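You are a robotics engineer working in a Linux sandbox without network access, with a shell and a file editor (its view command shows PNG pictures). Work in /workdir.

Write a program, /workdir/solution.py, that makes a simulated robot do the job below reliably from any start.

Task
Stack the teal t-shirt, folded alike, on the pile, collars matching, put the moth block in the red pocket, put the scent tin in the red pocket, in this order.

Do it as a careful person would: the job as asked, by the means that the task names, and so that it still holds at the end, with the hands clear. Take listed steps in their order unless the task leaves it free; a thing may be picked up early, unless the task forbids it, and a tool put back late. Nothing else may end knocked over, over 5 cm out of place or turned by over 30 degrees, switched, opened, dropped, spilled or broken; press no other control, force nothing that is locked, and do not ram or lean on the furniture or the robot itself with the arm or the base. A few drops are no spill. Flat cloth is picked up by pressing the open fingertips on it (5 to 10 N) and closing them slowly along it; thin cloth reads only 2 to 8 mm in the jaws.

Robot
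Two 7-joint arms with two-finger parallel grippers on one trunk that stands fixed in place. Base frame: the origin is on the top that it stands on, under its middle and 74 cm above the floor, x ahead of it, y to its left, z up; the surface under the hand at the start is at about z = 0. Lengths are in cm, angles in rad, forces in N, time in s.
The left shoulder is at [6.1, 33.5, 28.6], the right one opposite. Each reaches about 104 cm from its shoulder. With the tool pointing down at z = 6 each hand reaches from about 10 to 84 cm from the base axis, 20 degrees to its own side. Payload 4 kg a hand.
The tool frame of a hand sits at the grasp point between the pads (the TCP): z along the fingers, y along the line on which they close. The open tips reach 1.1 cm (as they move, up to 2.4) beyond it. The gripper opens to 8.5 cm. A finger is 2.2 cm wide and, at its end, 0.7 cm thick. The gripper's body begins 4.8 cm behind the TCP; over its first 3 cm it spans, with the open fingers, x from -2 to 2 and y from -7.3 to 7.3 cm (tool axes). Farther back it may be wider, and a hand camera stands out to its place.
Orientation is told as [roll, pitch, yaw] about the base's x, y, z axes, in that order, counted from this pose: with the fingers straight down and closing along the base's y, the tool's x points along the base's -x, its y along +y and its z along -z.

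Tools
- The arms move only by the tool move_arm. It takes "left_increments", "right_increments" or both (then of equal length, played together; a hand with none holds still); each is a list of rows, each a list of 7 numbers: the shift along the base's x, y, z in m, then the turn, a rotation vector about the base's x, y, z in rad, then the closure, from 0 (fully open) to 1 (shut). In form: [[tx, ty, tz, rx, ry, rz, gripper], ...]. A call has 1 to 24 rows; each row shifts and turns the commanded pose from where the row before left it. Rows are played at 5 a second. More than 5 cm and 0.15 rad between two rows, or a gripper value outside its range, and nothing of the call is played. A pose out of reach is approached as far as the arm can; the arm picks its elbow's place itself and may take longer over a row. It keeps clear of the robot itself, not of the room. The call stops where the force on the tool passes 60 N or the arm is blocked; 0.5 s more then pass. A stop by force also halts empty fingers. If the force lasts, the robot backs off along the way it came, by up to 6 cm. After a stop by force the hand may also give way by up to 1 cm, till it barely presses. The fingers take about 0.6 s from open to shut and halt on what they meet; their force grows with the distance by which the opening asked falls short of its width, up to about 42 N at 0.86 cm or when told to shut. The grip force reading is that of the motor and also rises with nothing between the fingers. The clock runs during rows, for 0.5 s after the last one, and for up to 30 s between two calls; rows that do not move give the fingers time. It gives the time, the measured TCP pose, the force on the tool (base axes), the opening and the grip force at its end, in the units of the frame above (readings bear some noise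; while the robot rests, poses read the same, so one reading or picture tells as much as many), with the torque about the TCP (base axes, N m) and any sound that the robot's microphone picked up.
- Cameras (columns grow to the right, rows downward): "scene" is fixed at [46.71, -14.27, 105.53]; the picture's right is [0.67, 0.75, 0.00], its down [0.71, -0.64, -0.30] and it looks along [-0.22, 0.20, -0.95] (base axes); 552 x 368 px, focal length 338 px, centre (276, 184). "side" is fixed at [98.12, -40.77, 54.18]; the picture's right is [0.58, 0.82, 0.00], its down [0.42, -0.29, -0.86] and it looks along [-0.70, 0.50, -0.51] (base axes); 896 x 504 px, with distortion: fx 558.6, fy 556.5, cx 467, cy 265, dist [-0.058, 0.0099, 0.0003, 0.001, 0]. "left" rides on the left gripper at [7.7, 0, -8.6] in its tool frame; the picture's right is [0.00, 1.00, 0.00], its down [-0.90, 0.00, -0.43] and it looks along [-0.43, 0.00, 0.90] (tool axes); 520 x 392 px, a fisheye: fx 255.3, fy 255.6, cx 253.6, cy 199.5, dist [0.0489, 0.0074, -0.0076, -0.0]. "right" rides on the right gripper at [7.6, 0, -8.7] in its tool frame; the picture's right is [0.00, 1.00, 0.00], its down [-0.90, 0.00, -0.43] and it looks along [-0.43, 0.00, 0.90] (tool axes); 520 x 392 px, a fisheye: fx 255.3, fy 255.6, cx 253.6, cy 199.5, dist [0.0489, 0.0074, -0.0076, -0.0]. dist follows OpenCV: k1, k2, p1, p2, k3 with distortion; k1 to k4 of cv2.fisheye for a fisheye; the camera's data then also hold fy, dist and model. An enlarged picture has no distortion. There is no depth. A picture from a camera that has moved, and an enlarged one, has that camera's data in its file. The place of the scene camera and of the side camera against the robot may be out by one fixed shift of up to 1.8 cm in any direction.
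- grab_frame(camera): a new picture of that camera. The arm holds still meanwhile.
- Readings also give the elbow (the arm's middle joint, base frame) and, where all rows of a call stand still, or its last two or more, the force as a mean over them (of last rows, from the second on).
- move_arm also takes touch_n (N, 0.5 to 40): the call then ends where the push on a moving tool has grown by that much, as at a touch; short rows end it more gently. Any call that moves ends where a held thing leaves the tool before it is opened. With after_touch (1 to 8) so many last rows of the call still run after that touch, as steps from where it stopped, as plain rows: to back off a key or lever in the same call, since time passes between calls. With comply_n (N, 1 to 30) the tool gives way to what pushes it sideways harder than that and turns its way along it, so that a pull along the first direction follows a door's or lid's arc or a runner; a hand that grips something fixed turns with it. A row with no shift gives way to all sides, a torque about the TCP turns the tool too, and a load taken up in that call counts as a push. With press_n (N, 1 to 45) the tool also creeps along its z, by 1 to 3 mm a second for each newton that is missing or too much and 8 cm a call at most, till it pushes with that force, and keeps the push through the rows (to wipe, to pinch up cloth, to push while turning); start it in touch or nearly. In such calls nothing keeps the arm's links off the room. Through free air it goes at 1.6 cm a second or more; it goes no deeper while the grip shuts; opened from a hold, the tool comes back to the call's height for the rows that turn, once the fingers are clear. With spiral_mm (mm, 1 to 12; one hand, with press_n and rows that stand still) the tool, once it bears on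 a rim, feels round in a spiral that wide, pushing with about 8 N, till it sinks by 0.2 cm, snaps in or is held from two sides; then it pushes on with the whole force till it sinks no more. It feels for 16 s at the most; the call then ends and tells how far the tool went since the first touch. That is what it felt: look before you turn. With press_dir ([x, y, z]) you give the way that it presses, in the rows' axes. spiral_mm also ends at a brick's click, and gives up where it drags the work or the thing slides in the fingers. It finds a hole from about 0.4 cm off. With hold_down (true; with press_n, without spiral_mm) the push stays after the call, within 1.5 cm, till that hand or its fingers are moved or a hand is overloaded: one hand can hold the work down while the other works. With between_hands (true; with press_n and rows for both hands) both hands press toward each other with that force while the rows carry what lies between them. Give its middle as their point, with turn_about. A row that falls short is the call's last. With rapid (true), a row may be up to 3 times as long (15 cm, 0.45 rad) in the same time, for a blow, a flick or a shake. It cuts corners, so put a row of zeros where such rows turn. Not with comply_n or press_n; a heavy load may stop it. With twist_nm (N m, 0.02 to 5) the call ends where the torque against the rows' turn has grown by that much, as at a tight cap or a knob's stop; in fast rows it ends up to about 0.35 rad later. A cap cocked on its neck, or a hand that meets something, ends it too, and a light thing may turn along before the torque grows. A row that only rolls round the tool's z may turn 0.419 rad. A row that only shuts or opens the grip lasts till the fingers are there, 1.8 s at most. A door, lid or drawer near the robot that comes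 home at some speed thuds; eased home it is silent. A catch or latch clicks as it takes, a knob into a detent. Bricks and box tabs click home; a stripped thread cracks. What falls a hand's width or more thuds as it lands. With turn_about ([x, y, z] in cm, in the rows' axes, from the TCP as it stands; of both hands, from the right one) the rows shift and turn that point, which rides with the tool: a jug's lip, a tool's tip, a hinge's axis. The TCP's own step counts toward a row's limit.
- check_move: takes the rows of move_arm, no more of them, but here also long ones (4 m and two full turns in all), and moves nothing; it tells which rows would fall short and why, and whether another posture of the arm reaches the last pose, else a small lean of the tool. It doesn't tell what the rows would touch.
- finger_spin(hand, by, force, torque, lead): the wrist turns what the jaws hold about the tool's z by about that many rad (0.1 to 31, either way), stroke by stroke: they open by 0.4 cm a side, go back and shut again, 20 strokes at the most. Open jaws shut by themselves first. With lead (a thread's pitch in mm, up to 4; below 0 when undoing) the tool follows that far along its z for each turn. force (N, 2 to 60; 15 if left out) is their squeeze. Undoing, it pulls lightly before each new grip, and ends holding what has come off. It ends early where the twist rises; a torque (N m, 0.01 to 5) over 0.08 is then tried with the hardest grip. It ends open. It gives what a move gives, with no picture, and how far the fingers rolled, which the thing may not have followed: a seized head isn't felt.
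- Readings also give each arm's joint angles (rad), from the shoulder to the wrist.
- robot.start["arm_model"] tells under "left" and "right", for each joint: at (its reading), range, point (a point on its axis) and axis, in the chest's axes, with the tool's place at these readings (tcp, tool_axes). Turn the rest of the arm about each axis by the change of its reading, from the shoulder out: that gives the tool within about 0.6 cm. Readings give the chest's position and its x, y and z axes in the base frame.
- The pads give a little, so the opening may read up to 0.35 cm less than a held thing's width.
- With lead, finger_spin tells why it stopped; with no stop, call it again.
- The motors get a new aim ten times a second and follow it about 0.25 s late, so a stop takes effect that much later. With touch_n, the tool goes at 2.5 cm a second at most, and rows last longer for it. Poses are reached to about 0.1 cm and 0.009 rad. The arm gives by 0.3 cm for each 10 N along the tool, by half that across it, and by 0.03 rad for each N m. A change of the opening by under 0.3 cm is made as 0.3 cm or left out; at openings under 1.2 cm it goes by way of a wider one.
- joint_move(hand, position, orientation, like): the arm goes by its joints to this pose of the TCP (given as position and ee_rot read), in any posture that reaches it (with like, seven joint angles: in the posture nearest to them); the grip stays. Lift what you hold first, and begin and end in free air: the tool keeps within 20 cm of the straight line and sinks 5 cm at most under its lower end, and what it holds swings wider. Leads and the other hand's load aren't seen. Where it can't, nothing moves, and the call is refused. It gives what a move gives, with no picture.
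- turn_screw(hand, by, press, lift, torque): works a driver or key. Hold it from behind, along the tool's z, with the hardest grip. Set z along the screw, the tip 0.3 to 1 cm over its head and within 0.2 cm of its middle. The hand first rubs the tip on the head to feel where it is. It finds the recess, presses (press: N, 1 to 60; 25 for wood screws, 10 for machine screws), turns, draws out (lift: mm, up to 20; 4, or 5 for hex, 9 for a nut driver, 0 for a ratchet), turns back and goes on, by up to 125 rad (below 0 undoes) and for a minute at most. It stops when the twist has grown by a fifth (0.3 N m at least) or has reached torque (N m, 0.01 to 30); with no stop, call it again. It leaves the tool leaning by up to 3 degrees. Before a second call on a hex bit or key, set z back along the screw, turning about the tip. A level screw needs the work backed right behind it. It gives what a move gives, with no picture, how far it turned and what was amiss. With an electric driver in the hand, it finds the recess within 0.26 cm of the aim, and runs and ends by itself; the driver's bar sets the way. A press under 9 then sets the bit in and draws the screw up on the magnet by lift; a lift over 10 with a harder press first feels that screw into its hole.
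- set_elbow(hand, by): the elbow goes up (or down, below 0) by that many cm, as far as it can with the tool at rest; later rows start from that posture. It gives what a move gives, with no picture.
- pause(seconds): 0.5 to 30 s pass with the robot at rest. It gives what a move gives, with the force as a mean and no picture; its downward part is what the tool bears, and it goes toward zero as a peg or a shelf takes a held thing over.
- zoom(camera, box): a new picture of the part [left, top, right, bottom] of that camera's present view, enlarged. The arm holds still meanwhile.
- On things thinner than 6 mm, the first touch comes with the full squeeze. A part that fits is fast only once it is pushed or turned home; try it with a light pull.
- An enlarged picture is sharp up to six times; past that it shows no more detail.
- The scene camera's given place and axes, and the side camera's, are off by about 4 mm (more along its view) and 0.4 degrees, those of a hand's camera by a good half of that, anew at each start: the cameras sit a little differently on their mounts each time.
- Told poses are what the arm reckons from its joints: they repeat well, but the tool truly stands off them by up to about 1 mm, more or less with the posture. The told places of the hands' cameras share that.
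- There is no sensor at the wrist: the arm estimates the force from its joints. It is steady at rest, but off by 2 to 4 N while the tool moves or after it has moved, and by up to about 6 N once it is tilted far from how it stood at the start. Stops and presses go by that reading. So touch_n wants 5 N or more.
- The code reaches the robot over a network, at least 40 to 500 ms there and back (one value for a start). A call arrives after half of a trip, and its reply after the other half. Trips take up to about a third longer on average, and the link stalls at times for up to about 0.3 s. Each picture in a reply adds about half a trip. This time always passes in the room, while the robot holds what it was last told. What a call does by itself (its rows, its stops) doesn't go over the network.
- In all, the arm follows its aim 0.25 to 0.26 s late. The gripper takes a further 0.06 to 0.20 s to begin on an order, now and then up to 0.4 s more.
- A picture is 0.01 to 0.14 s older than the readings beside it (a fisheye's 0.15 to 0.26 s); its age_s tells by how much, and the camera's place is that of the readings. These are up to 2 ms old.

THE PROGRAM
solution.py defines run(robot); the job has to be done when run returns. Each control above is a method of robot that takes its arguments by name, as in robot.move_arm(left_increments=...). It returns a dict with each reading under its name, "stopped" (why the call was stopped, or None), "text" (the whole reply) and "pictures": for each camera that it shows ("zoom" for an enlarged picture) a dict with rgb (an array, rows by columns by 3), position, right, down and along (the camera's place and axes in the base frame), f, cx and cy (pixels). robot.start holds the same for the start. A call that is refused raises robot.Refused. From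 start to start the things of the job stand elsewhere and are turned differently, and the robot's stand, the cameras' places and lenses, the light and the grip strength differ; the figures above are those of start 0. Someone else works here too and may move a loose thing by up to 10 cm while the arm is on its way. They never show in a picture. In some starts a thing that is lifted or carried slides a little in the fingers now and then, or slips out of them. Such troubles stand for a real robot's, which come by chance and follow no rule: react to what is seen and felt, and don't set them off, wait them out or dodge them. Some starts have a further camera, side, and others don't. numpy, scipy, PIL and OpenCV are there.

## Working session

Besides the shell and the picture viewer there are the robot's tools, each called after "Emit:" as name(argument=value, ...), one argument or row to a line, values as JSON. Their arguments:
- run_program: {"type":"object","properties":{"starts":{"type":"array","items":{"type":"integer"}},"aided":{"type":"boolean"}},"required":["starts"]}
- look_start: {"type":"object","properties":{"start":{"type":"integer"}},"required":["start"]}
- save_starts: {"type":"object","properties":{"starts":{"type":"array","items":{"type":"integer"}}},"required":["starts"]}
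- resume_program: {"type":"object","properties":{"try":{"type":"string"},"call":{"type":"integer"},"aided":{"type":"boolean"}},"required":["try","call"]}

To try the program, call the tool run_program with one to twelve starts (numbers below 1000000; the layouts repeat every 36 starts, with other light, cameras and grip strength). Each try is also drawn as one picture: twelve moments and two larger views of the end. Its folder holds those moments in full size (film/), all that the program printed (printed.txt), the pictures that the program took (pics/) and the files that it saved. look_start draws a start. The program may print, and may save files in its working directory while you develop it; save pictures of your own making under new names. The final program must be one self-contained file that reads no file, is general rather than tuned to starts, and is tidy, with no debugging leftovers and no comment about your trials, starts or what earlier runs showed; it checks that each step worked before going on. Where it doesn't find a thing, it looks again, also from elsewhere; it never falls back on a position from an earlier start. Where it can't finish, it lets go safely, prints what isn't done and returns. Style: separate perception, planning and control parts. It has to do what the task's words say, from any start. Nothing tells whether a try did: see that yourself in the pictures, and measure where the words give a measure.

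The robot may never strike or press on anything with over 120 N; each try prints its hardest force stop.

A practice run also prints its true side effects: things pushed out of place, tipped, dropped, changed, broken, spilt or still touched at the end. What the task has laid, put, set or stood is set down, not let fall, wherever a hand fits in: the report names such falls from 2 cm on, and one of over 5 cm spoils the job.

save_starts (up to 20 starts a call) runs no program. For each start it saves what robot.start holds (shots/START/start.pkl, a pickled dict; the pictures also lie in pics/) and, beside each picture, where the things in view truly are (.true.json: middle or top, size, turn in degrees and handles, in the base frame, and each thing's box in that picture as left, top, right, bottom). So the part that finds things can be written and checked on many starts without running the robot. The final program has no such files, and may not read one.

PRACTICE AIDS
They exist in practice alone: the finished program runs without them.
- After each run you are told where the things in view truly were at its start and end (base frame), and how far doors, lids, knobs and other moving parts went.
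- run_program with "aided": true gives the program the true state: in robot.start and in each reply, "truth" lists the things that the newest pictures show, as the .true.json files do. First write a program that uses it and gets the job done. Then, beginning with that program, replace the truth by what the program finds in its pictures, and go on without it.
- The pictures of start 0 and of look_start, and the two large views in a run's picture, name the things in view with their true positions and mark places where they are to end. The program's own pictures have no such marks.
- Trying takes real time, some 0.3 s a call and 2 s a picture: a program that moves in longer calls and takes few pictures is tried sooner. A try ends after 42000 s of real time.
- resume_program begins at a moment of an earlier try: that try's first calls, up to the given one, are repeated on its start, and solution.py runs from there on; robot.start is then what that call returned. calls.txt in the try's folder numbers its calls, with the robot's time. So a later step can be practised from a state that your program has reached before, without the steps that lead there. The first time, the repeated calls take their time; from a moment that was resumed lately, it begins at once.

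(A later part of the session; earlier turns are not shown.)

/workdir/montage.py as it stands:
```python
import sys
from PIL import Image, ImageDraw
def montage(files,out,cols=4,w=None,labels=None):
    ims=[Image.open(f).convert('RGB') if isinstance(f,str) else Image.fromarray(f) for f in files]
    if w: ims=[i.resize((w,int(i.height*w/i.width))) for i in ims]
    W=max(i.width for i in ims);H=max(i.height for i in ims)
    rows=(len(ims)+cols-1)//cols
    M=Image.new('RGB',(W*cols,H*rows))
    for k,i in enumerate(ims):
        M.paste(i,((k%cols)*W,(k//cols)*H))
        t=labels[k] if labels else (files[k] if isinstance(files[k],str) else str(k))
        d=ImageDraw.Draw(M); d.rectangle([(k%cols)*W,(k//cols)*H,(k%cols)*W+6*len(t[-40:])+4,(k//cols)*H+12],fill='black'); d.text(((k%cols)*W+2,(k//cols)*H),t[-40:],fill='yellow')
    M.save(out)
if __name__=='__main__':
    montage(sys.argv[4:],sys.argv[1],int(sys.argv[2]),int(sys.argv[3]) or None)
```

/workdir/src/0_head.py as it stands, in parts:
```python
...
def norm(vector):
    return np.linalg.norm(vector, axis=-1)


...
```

View /workdir/tmp/m.png

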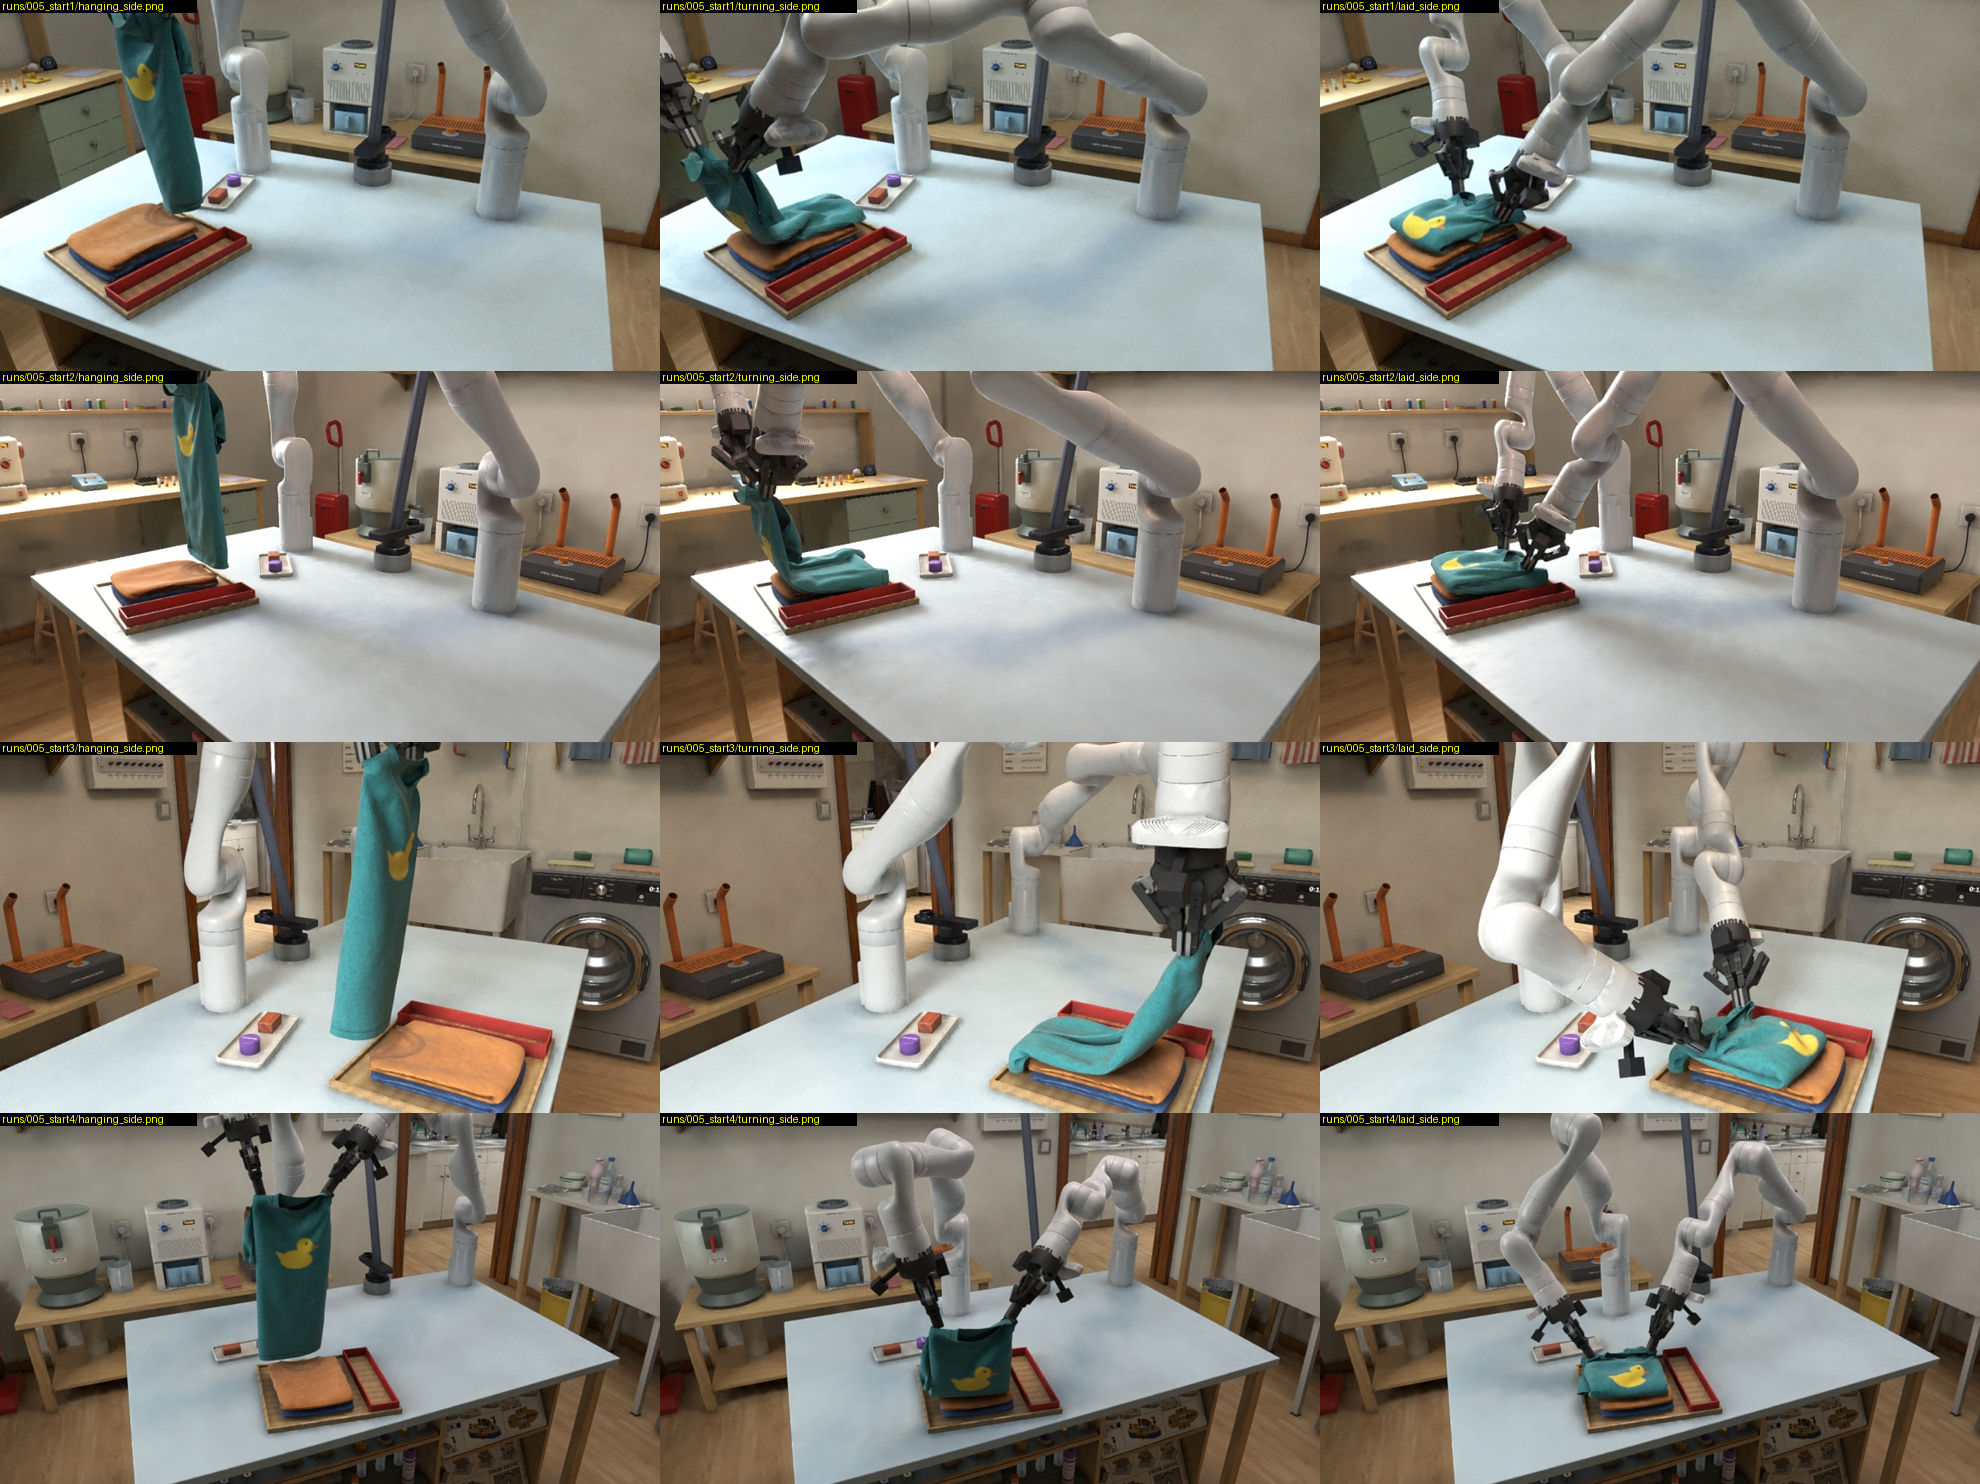

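```bash
cd /workdir; python3 montage.py tmp/m.png 3 660 $(for s in 2 17 4 13 19 1; do echo runs/005_start$s/stacked_zoom.png; done); for s in 1 2 3 4 5 9 13 17 19; do echo == $s; grep -A12 "HOOK hanging" runs/005_start$s/log.txt | grep -E "right'\} " | head -1 | cut -c1-420;  grep -A12 "HOOK stacked" runs/005_start$s/log.txt | grep -E "right'\} " | head -1 | cut -c1-420; grep -A5 "HOOK stacked" runs/005_start$s/log.txt | grep "  pile" | cut -c1-150; done
```

```text
== 1
#95 [3042s] look<_hook<stack grab_frame real 6 {'camera': 'right'} {'teal t-shirt': {'centre': [41.1, -29.9, 28.2], 'corners': [[35.8, -36.7, 35.2], [41.2, -38.3, 39.7], [44.5, -21.8, 44.1], [39.7, -21.4, 34.9]], 'top_z': 47.4, 'own_corners': [[40.6, -30.2, 6.0], [39.6, -28.9, 6.8], [40.6, -21.8, 36.0], [37.0, -36.7, 34.5]], 'lies_open': 0.1, 'neck': [46.3, -31.2, 43.2]}, 'moth block': {'centre': [26.9, -29.7, 1.5], 
#106 [3357s] look<_hook<_run_code grab_frame real 2 {'camera': 'right'} {'teal t-shirt': {'centre': [50.3, -32.7, 6.4], 'corners': [[36.5, -33.9, 4.1], [56.7, -43.8, 5.9], [60.4, -26.9, 6.1], [41.4, -21.8, 4.5]], 'top_z': 9.3, 'own_corners': [[38.3, -29.9, 6.0], [39.0, -26.9, 4.2], [53.4, -24.6, 5.6], [50.4, -37.7, 6.6]], 'lies_open': 0.26, 'neck': [44.2, -30.6, 7.8]}, 'moth block': {'centre': [26.9, -29.7, 1.5], 'ya
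  pile Frame(origin=array([ 50.8491478 , -32.62639618]), yaw=np.float64(-0.2519554123038352), length=np.float64(21.21397329647882), width=np.float64(1
== 2
#81 [2798s] look<_hook<stack grab_frame real 6 {'camera': 'right'} {'teal t-shirt': {'centre': [42.2, -23.4, 28.9], 'corners': [[36.0, -31.8, 32.5], [39.9, -34.6, 32.8], [45.1, -13.6, 14.6], [39.3, -14.5, 34.2]], 'top_z': 48.5, 'own_corners': [[37.0, -31.6, 6.6], [40.3, -16.2, 7.0], [41.2, -15.7, 36.9], [37.8, -33.9, 34.3]], 'lies_open': 0.1, 'neck': [46.2, -23.5, 44.6]}, 'moth block': {'centre': [19.2, -26.5, 1.5], 
#92 [3221s] look<_hook<_run_code grab_frame real 2 {'camera': 'right'} {'teal t-shirt': {'centre': [52.2, -25.1, 6.1], 'corners': [[38.2, -31.9, 5.3], [58.8, -36.8, 6.8], [63.2, -16.3, 5.6], [43.2, -12.1, 3.3]], 'top_z': 8.7, 'own_corners': [[38.1, -30.9, 4.8], [42.1, -13.9, 5.9], [52.2, -18.9, 6.1], [52.8, -33.2, 5.8]], 'lies_open': 0.31, 'neck': [43.6, -23.4, 6.5]}, 'moth block': {'centre': [19.2, -26.5, 1.5], 'yaw
  pile Frame(origin=array([ 52.29371262, -24.95650864]), yaw=np.float64(-0.1632403232291697), length=np.float64(21.38539308276726), width=np.float64(1
== 3
#82 [2468s] look<_hook<stack grab_frame real 5 {'camera': 'right'} {'teal t-shirt': {'centre': [44.5, -38.1, 29.6], 'corners': [[39.8, -46.6, 7.9], [45.9, -46.9, 47.5], [46.2, -28.6, 47.0], [42.2, -27.5, 34.1]], 'top_z': 49.9, 'own_corners': [[40.1, -41.5, 8.4], [40.9, -40.2, 8.0], [43.7, -27.9, 35.9], [43.8, -37.9, 38.8]], 'lies_open': 0.1, 'neck': [46.9, -36.8, 48.0]}, 'moth block': {'centre': [21.4, -38.2, 1.5], '
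#93 [2906s] look<_hook<_run_code grab_frame real 2 {'camera': 'right'} {'teal t-shirt': {'centre': [51.5, -39.5, 5.9], 'corners': [[40.1, -44.5, 3.3], [56.4, -50.1, 5.2], [62.6, -35.3, 5.8], [47.8, -28.3, 6.2]], 'top_z': 10.1, 'own_corners': [[40.7, -40.4, 1.1], [40.7, -37.6, 1.8], [54.9, -30.5, 5.1], [52.8, -38.4, 7.1]], 'lies_open': 0.24, 'neck': [44.9, -35.8, 5.9]}, 'moth block': {'centre': [21.4, -38.2, 1.5], 'ya
  pile Frame(origin=array([ 55.3999939 , -37.59999847]), yaw=np.float64(-0.015623567693004325), length=np.float64(21.200000000000003), width=np.float6
== 4
#82 [2593s] look<_hook<stack grab_frame real 13 {'camera': 'right'} {'teal t-shirt': {'centre': [42.7, -44.9, 28.6], 'corners': [[38.7, -55.4, 31.7], [41.9, -55.1, 32.0], [44.6, -35.1, 46.2], [40.5, -35.2, 34.8]], 'top_z': 48.2, 'own_corners': [[37.6, -50.2, 6.3], [41.1, -43.3, 7.4], [42.9, -36.0, 35.7], [40.2, -54.4, 33.3]], 'lies_open': 0.09, 'neck': [45.6, -43.2, 46.8]}, 'moth block': {'centre': [26.0, -59.0, 1.5]
#93 [3035s] look<_hook<_run_code grab_frame real 2 {'camera': 'right'} {'teal t-shirt': {'centre': [49.7, -47.5, 5.9], 'corners': [[37.2, -52.2, 3.4], [53.9, -58.7, 4.7], [62.4, -43.3, 5.2], [43.6, -34.7, 3.4]], 'top_z': 8.5, 'own_corners': [[38.6, -48.9, 1.2], [41.2, -39.4, 5.6], [52.2, -40.3, 5.6], [48.1, -56.1, 2.5]], 'lies_open': 0.27, 'neck': [42.6, -42.4, 6.3]}, 'moth block': {'centre': [26.0, -59.0, 1.5], 'yaw
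  pile Frame(origin=array([ 52.79838562, -45.91086197]), yaw=np.float64(-0.16235162637341016), length=np.float64(21.645237608416913), width=np.float64
== 5
#95 [2795s] look<_hook<stack grab_frame real 6 {'camera': 'right'} {'teal t-shirt': {'centre': [43.5, -40.6, 28.3], 'corners': [[39.9, -32.9, 35.9], [39.9, -48.1, 10.5], [45.9, -47.5, 35.6], [44.0, -31.2, 44.2]], 'top_z': 46.9, 'own_corners': [[40.4, -43.3, 6.2], [41.9, -40.8, 7.2], [40.5, -32.4, 36.0], [40.7, -47.6, 35.1]], 'lies_open': 0.09, 'neck': [47.4, -38.8, 44.8]}, 'moth block': {'centre': [31.8, -34.8, 1.5],
#106 [3244s] look<_hook<_run_code grab_frame real 2 {'camera': 'right'} {'teal t-shirt': {'centre': [51.8, -40.4, 6.3], 'corners': [[39.5, -47.1, 3.3], [60.1, -49.1, 6.5], [61.6, -32.8, 6.9], [40.3, -33.9, 5.3]], 'top_z': 10.1, 'own_corners': [[38.4, -43.9, 2.9], [41.0, -40.3, 6.5], [51.0, -33.8, 6.4], [53.1, -45.6, 6.6]], 'lies_open': 0.25, 'neck': [44.0, -38.9, 8.1]}, 'moth block': {'centre': [31.8, -34.8, 1.5], 'y
  pile Frame(origin=array([ 53.01199341, -39.64785767]), yaw=np.float64(0.017239740290032612), length=np.float64(21.318363465817185), width=np.float64
== 9
#91 [3195s] look<_hook<stack grab_frame real 13 {'camera': 'right'} {'teal t-shirt': {'centre': [32.8, -33.5, 28.0], 'corners': [[30.0, -24.4, 6.2], [31.3, -41.7, 37.5], [35.8, -41.1, 39.8], [32.1, -24.6, 13.8]], 'top_z': 47.6, 'own_corners': [[30.5, -35.0, 6.2], [30.1, -30.5, 5.8], [29.4, -27.2, 34.8], [32.2, -40.8, 34.3]], 'lies_open': 0.09, 'neck': [37.3, -32.7, 44.0]}, 'moth block': {'centre': [7.5, -12.6, 1.5], 
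#102 [3568s] look<_hook<_run_code grab_frame real 3 {'camera': 'right'} {'teal t-shirt': {'centre': [41.5, -32.4, 6.4], 'corners': [[28.7, -25.6, 4.3], [30.5, -40.3, 6.3], [51.1, -39.5, 5.4], [50.0, -23.3, 6.0]], 'top_z': 9.9, 'own_corners': [[29.4, -35.7, 5.8], [29.1, -30.2, 6.4], [42.0, -26.1, 5.6], [43.4, -37.2, 6.7]], 'lies_open': 0.26, 'neck': [35.1, -33.8, 8.8]}, 'moth block': {'centre': [7.5, -12.6, 1.5], 'yaw
  pile Frame(origin=array([ 41.99069595, -33.5561142 ]), yaw=np.float64(0.09275634448269776), length=np.float64(21.634741755555794), width=np.float64(
== 13
#79 [2865s] look<_hook<stack grab_frame real 13 {'camera': 'right'} {'teal t-shirt': {'centre': [41.3, -44.9, 28.0], 'corners': [[33.5, -39.6, 31.8], [39.8, -55.0, 7.5], [45.9, -52.7, 37.4], [38.8, -35.2, 5.2]], 'top_z': 47.6, 'own_corners': [[38.9, -53.3, 7.1], [39.1, -38.0, 4.9], [36.2, -37.6, 34.1], [40.7, -54.0, 36.1]], 'lies_open': 0.11, 'neck': [43.8, -41.2, 42.8]}, 'moth block': {'centre': [21.3, -30.2, 1.5], 
#90 [3225s] look<_hook<_run_code grab_frame real 3 {'camera': 'right'} {'teal t-shirt': {'centre': [49.5, -41.6, 6.2], 'corners': [[36.7, -36.2, 5.6], [42.2, -55.7, 3.7], [59.8, -48.0, 6.9], [54.7, -29.2, 5.8]], 'top_z': 9.6, 'own_corners': [[40.3, -53.5, 3.8], [38.8, -38.0, 4.9], [49.1, -36.0, 6.1], [53.0, -47.6, 5.8]], 'lies_open': 0.29, 'neck': [43.1, -42.4, 6.9]}, 'moth block': {'centre': [21.3, -30.2, 1.5], 'yaw
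  pile Frame(origin=array([ 49.73734665, -41.68017578]), yaw=np.float64(0.35621960042952305), length=np.float64(21.514759939518918), width=np.float64(
== 17
#81 [3105s] look<_hook<stack grab_frame real 16 {'camera': 'right'} {'teal t-shirt': {'centre': [36.5, -20.2, 28.9], 'corners': [[31.2, -27.5, 7.6], [36.3, -28.8, 38.6], [41.8, -15.5, 45.7], [34.9, -10.8, 7.0]], 'top_z': 48.1, 'own_corners': [[33.5, -23.4, 7.0], [34.4, -16.0, 6.9], [35.0, -13.3, 35.0], [33.9, -25.2, 35.3]], 'lies_open': 0.1, 'neck': [41.0, -20.8, 44.8]}, 'moth block': {'centre': [23.3, -11.9, 1.5], '
#92 [3505s] look<_hook<_run_code grab_frame real 3 {'camera': 'right'} {'teal t-shirt': {'centre': [46.0, -22.7, 6.2], 'corners': [[31.8, -28.8, 3.2], [50.6, -34.2, 7.1], [54.8, -15.5, 7.4], [35.8, -11.3, 2.1]], 'top_z': 9.2, 'own_corners': [[31.8, -25.7, 2.9], [35.8, -11.3, 2.1], [51.9, -17.9, 8.0], [48.0, -29.2, 7.3]], 'lies_open': 0.29, 'neck': [38.0, -19.4, 5.3]}, 'moth block': {'centre': [23.3, -11.9, 1.5], 'yaw
  pile Frame(origin=array([ 46.4566803 , -23.29927826]), yaw=np.float64(-0.23329690623257626), length=np.float64(21.32793659556271), width=np.float64(
== 19
#96 [3374s] look<_hook<stack grab_frame real 5 {'camera': 'right'} {'teal t-shirt': {'centre': [39.8, -24.1, 29.5], 'corners': [[34.4, -17.5, 37.4], [35.6, -35.8, 7.7], [41.3, -34.7, 9.9], [41.0, -14.3, 40.4]], 'top_z': 49.2, 'own_corners': [[36.7, -35.4, 7.8], [37.4, -20.3, 7.5], [34.5, -17.7, 38.5], [37.9, -27.0, 37.5]], 'lies_open': 0.11, 'neck': [42.9, -21.8, 46.3]}, 'moth block': {'centre': [16.7, -12.7, 1.5], '
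#107 [3627s] look<_hook<_run_code grab_frame real 2 {'camera': 'right'} {'teal t-shirt': {'centre': [49.2, -24.5, 5.7], 'corners': [[38.5, -14.4, 5.7], [40.1, -35.8, 1.2], [58.0, -36.7, 2.0], [58.2, -15.5, 6.2]], 'top_z': 9.2, 'own_corners': [[41.0, -35.2, 0.3], [38.0, -19.7, 5.8], [46.3, -19.3, 5.6], [49.0, -30.6, 5.6]], 'lies_open': 0.32, 'neck': [39.8, -23.1, 6.1]}, 'moth block': {'centre': [16.7, -12.7, 1.5], 'ya
  pile Frame(origin=array([ 49.27043152, -23.12685013]), yaw=np.float64(0.031904085212066224), length=np.float64(21.582887659248883), width=np.float64
```

View /workdir/tmp/m.png

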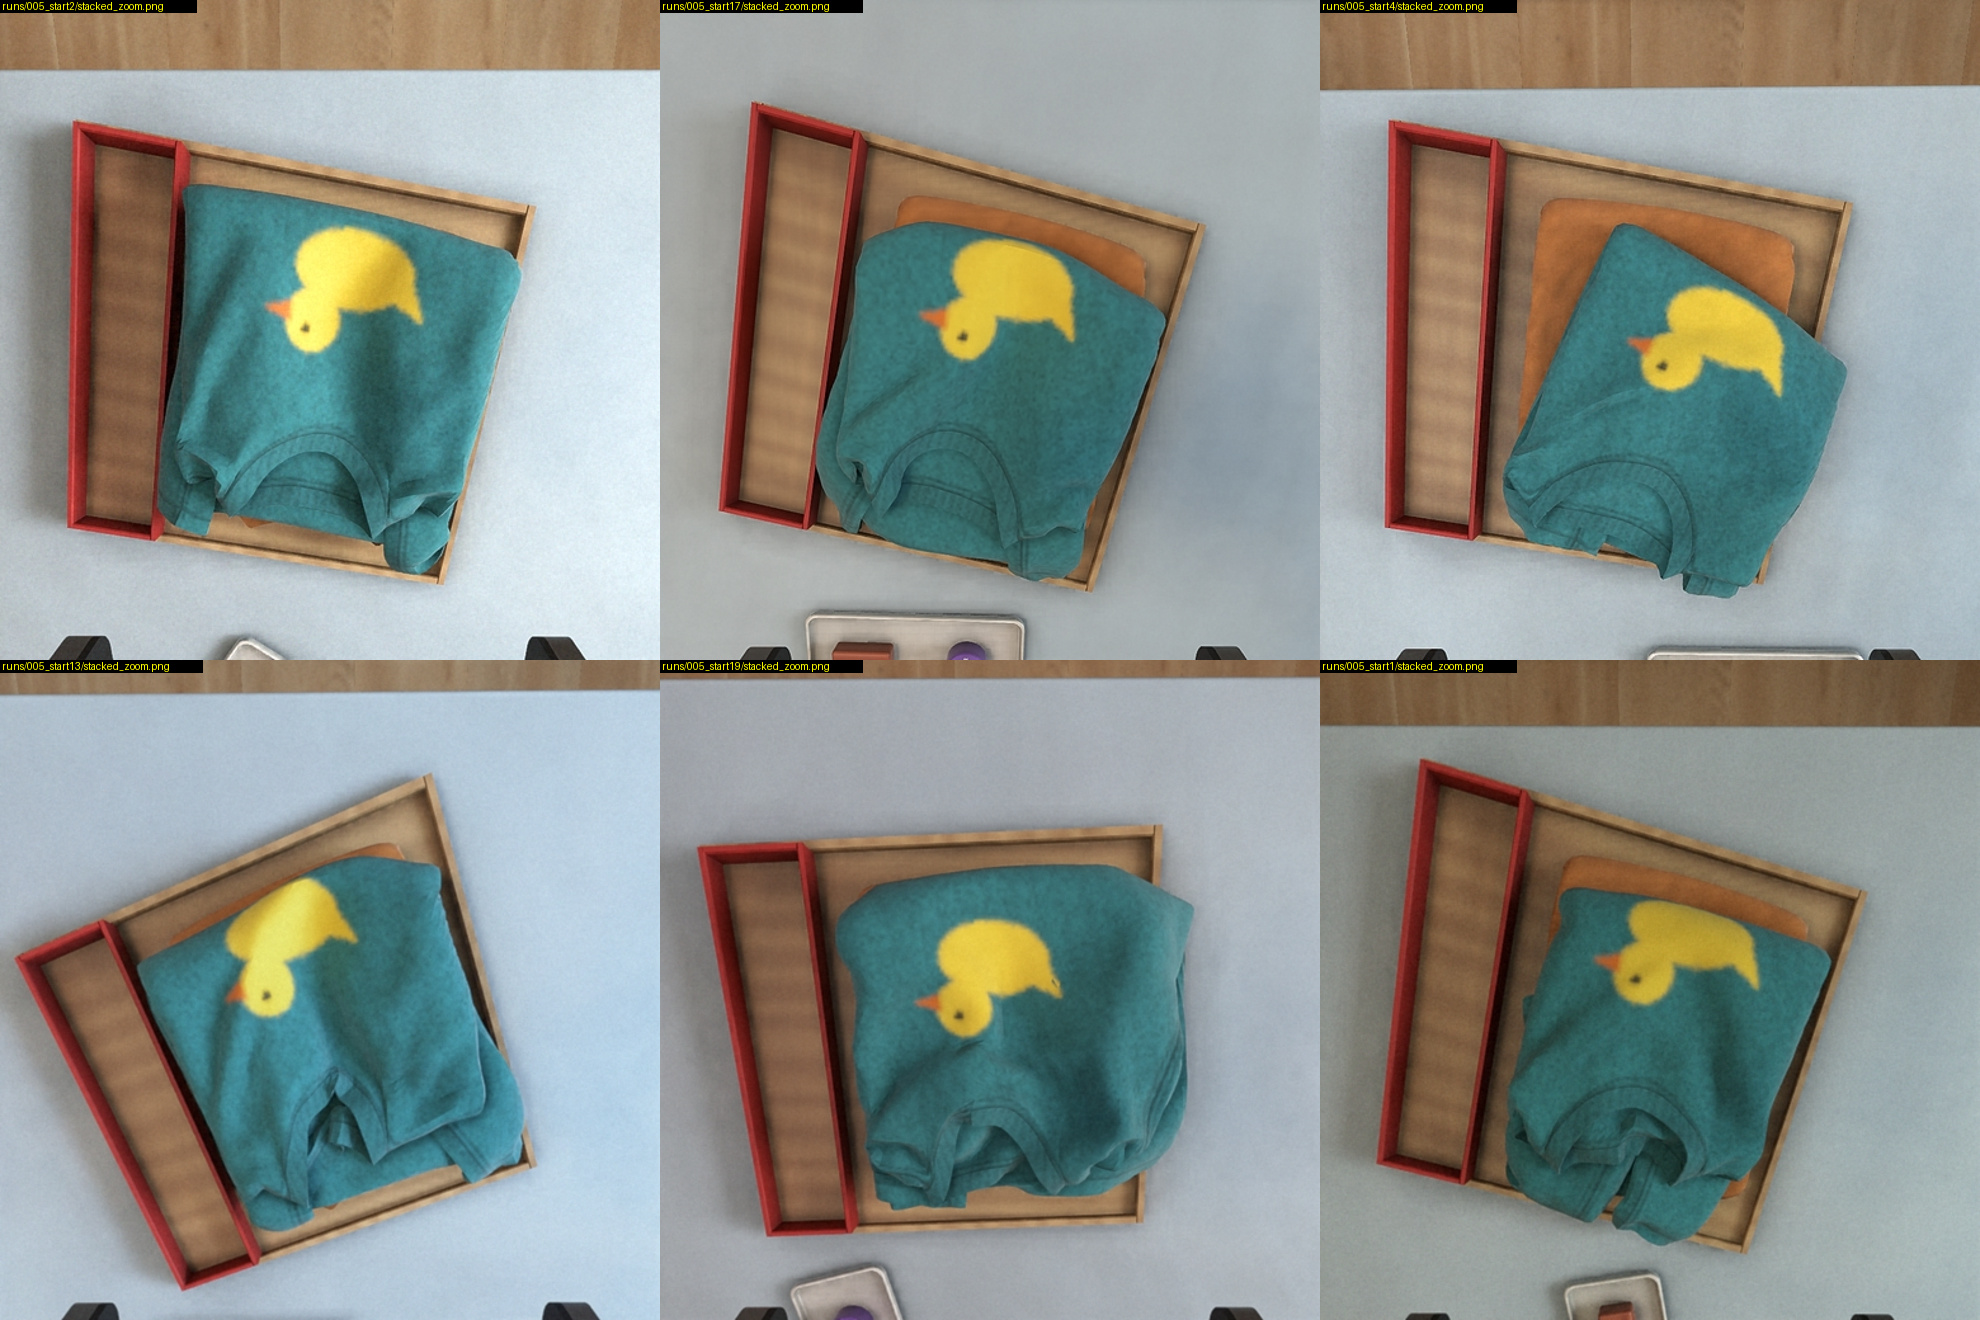

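```bash
cd /workdir; python3 montage.py tmp/m.png 5 400 $(for s in 1 2 3 4 5 9 13 17 19; do echo runs/005_start$s/hanging_right.png; done); python3 - <<'EOF'
import re,ast,numpy as np
np.set_printoptions(precision=1,suppress=True,linewidth=220)
for s in (1,2,3,4,5,9,13,17,19):
    L=open(f'runs/005_start{s}/log.txt').read().split('\n')
    T=ast.literal_eval(L[0][5:])
    sh=[l for l in L if l.startswith('SHIRT')]
    i=L.index('HOOK hanging'); mv=L[i-1]
    l=np.array(re.search(r'\| l \[([^\]]*)\]',mv)[1].split(),float); r=np.array(re.search(r'\| r \[([^\]]*)\]',mv)[1].split(),float)
    t=[x for x in L[i:] if "{'camera': 'right'}" in x][0]; t=ast.literal_eval(t[t.index("{'teal"):])['teal t-shirt']
    m=(l+r)/2; c=(l-r)[:2]/np.linalg.norm((l-r)[:2]); a=np.array([c[1],-c[0]])
    loc=lambda p:np.array([(np.array(p)-m)[:2]@a,(np.array(p)-m)[:2]@c,p[2]-m[2]])
    print(s,T['sleeve'],T['slant'],T['bite'],'span',round(np.linalg.norm(l-r),1),'centre',loc(t['centre']),'hem',loc(t['own_corners'][0]),loc(t['own_corners'][1]),'cuffs',loc(t['own_corners'][2]),loc(t['own_corners'][3]),'neck',loc(t['neck']))
    for x in sh[2:]:
        g=re.search(r'length=np.float64\(([\d.]+)\), width=np.float64\(([\d.]+)\)\) (.*)',x)
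        if g: print('     ',round(float(g[1]),1),round(float(g[2]),1),g[3])
EOF
```

```text
1 arm 0.6 3.0 span 17.4 centre [ -0.5   0.2 -19.3] hem [ -0.9  -0.2 -41.5] [ -2.2   0.9 -40.7] cuffs [ -2.9   8.  -11.5] [ -2.8  -7.3 -13. ] neck [ 4.9  0.2 -4.2]
      41.8 31.7 [[15.8, 15.7, 15.9, 15.8, 18.7, 19.8, 13.8], [-15.9, -15.8, -15.8, -15.9, -17.8, -19.8, -13.6]]
      42.4 24.9 [[12.7, 12.4, 12.4, 12.3, 14.5, 16.1, 11.7], [-12.3, -12.5, -12.4, -12.3, -12.1, -12.3, -12.6]]
      43.0 18.0 [[8.1, 9.0, 9.1, 9.0, 8.7, 8.5, 8.5], [-8.6, -9.0, -9.1, -9.0, -8.9, -9.2, -9.5]]
      42.7 18.1 [[8.6, 9.1, 9.2, 9.0, 8.6, 8.2, 7.9], [-8.6, -9.0, -9.1, -9.1, -9.0, -9.4, -9.6]]
2 edge 0.6 2.2 span 18.4 centre [ -0.6  -0.2 -20.1] hem [ -4.4  -9.1 -42.4] [ -3.6   6.6 -42. ] cuffs [ -2.8   7.2 -12.1] [ -3.2 -11.3 -14.7] neck [ 3.4  0.4 -4.4]
      41.8 31.9 [[15.8, 16.0, 16.0, 15.9, 19.9, 19.5, 13.3], [-16.0, -16.0, -15.9, -16.0, -18.5, -19.2, -14.1]]
      42.2 24.6 [[12.1, 12.3, 12.3, 12.4, 16.4, 16.0, 10.2], [-12.2, -12.3, -12.3, -12.3, -12.3, -12.6, -13.0]]
      42.9 18.3 [[9.1, 9.1, 9.2, 9.1, 9.1, 9.4, 9.5], [-9.3, -9.2, -9.1, -9.1, -8.9, -8.9, -9.2]]
3 arm 0.0 2.4 span 16.5 centre [ -0.3  -1.  -19.2] hem [ -4.7  -4.4 -40.5] [ -3.9  -3.1 -40.9] cuffs [ -1.    9.2 -13. ] [ -1.   -0.8 -10.1] neck [ 2.2  0.2 -0.9]
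      43.0 32.1 [[16.2, 16.1, 16.1, 15.9, 19.3, 20.2, 15.3], [-16.1, -16.1, -16.0, -16.0, -18.2, -19.9, -17.1]]
      42.8 25.9 [[13.0, 12.9, 12.9, 12.7, 14.6, 16.9, 12.5], [-12.7, -13.0, -12.9, -12.7, -12.5, -12.8, -13.3]]
      43.2 18.3 [[8.9, 9.1, 9.2, 9.1, 8.9, 8.6, 8.6], [-8.9, -9.1, -9.2, -9.1, -9.0, -9.3, -9.5]]
4 edge 0.0 2.4 span 16.7 centre [  0.2  -1.2 -20.4] hem [ -4.2  -7.1 -42.8] [ -1.6   0.2 -41.6] cuffs [ -0.7   7.7 -13.3] [ -1.1 -10.9 -15.8] neck [ 2.9  0.9 -2.2]
      42.8 31.9 [[16.1, 16.0, 15.9, 15.9, 19.7, 19.4, 15.1], [-16.0, -15.9, -16.0, -15.9, -19.9, -20.1, -16.3]]
      42.9 25.5 [[13.1, 12.8, 12.7, 12.5, 14.6, 15.7, 12.2], [-13.0, -12.9, -12.6, -12.5, -12.6, -12.9, -13.6]]
      43.6 18.2 [[9.2, 9.2, 9.0, 8.8, 8.5, 8.6, 8.7], [-9.3, -9.2, -9.0, -8.9, -8.8, -9.0, -9.5]]
5 arm 0.35 2.6 span 16.6 centre [ -0.2  -1.1 -19.2] hem [ -3.4  -3.7 -41.3] [ -1.8  -1.2 -40.3] cuffs [ -2.9   7.2 -11.5] [ -3.2  -8.  -12.4] neck [ 3.8  0.6 -2.8]
      42.1 32.0 [[15.9, 16.0, 16.0, 16.0, 19.1, 19.3, 14.4], [-15.9, -15.9, -16.0, -16.1, -18.4, -19.3, -14.7]]
      42.4 25.2 [[12.8, 12.7, 12.6, 12.4, 14.5, 15.6, 11.6], [-12.9, -12.6, -12.5, -12.5, -12.4, -12.7, -12.8]]
      43.1 18.7 [[9.6, 9.5, 9.2, 9.0, 8.8, 8.7, 8.6], [-9.5, -9.4, -9.2, -9.1, -9.0, -9.2, -9.2]]
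      42.1 18.8 [[9.6, 9.5, 9.3, 9.1, 8.8, 8.7, 8.3], [-9.6, -9.5, -9.3, -9.2, -8.9, -9.1, -9.1]]
9 arm 0.6 3.0 span 14.3 centre [ -0.2   0.8 -19.4] hem [ -2.6  -0.6 -41.2] [ -2.8   3.9 -41.6] cuffs [ -3.3   7.2 -12.6] [ -1.2  -6.5 -13.1] neck [ 4.3  1.3 -3.4]
      42.0 31.5 [[15.7, 15.7, 15.8, 15.7, 19.0, 18.6, 13.0], [-15.7, -15.7, -15.7, -15.9, -20.2, -19.9, -14.6]]
      42.3 25.3 [[12.9, 12.7, 12.5, 12.3, 14.2, 15.0, 10.7], [-12.5, -12.8, -12.6, -12.4, -12.4, -12.5, -13.0]]
      42.9 18.0 [[9.0, 9.1, 9.0, 8.6, 8.2, 8.0, 7.9], [-8.6, -9.1, -9.0, -8.6, -8.5, -8.6, -8.9]]
      42.4 18.1 [[8.9, 9.1, 9.0, 8.7, 8.2, 8.0, 7.4], [-8.6, -9.2, -9.0, -8.7, -8.5, -8.5, -8.4]]
13 edge 0.9 3.0 span 16.2 centre [  0.4  -0.5 -20.1] hem [ -4.2  -7.9 -41. ] [  0.2   6.7 -43.2] cuffs [ -2.5   7.9 -14. ] [ -2.7  -9.1 -12. ] neck [ 3.8  2.3 -5.4]
      42.1 31.4 [[15.4, 15.6, 15.7, 15.8, 19.3, 19.7, 13.5], [-15.7, -15.6, -15.7, -15.8, -18.6, -19.0, -14.8]]
      41.7 25.2 [[12.7, 12.7, 12.6, 12.5, 15.4, 16.1, 10.2], [-12.0, -12.8, -12.5, -12.5, -12.6, -13.0, -13.5]]
      42.4 18.9 [[9.9, 9.6, 9.3, 9.3, 9.3, 9.5, 9.5], [-8.9, -9.7, -9.4, -9.0, -9.0, -9.2, -8.6]]
17 arm 0.6 2.2 span 17.7 centre [ -0.4   0.7 -20.2] hem [ -2.6  -3.1 -42.1] [ -3.4   4.3 -42.2] cuffs [ -3.5   7.1 -14.1] [ -1.8  -4.7 -13.8] neck [ 4.1  1.2 -4.3]
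      42.8 31.5 [[15.7, 15.7, 15.8, 15.6, 17.6, 18.8, 15.1], [-15.6, -15.8, -15.7, -15.7, -20.1, -19.2, -15.6]]
      42.7 24.5 [[12.3, 12.2, 12.4, 12.1, 13.8, 15.3, 11.4], [-12.4, -12.3, -12.1, -12.2, -12.1, -12.4, -12.7]]
      43.1 18.1 [[9.0, 9.2, 9.1, 8.8, 8.4, 8.3, 8.6], [-9.1, -9.2, -9.0, -8.9, -8.6, -8.7, -8.9]]
19 edge 0.35 2.2 span 15.5 centre [ -0.4  -0.7 -19.3] hem [ -4.  -11.9 -41. ] [ -2.7   3.2 -41.3] cuffs [ -5.5   5.9 -10.3] [ -2.4  -3.6 -11.3] neck [ 2.8  1.4 -2.5]
      42.0 30.9 [[15.5, 15.5, 15.5, 15.5, 17.8, 20.3, 13.9], [-15.4, -15.5, -15.5, -15.4, -20.1, -20.4, -14.4]]
      42.1 25.3 [[12.8, 12.7, 12.7, 12.5, 14.3, 17.4, 11.5], [-12.5, -12.7, -12.7, -12.6, -12.5, -12.5, -11.9]]
      42.7 19.2 [[9.4, 9.6, 9.6, 9.5, 9.4, 9.0, 8.7], [-9.3, -9.7, -9.7, -9.5, -9.6, -9.5, -9.7]]
```

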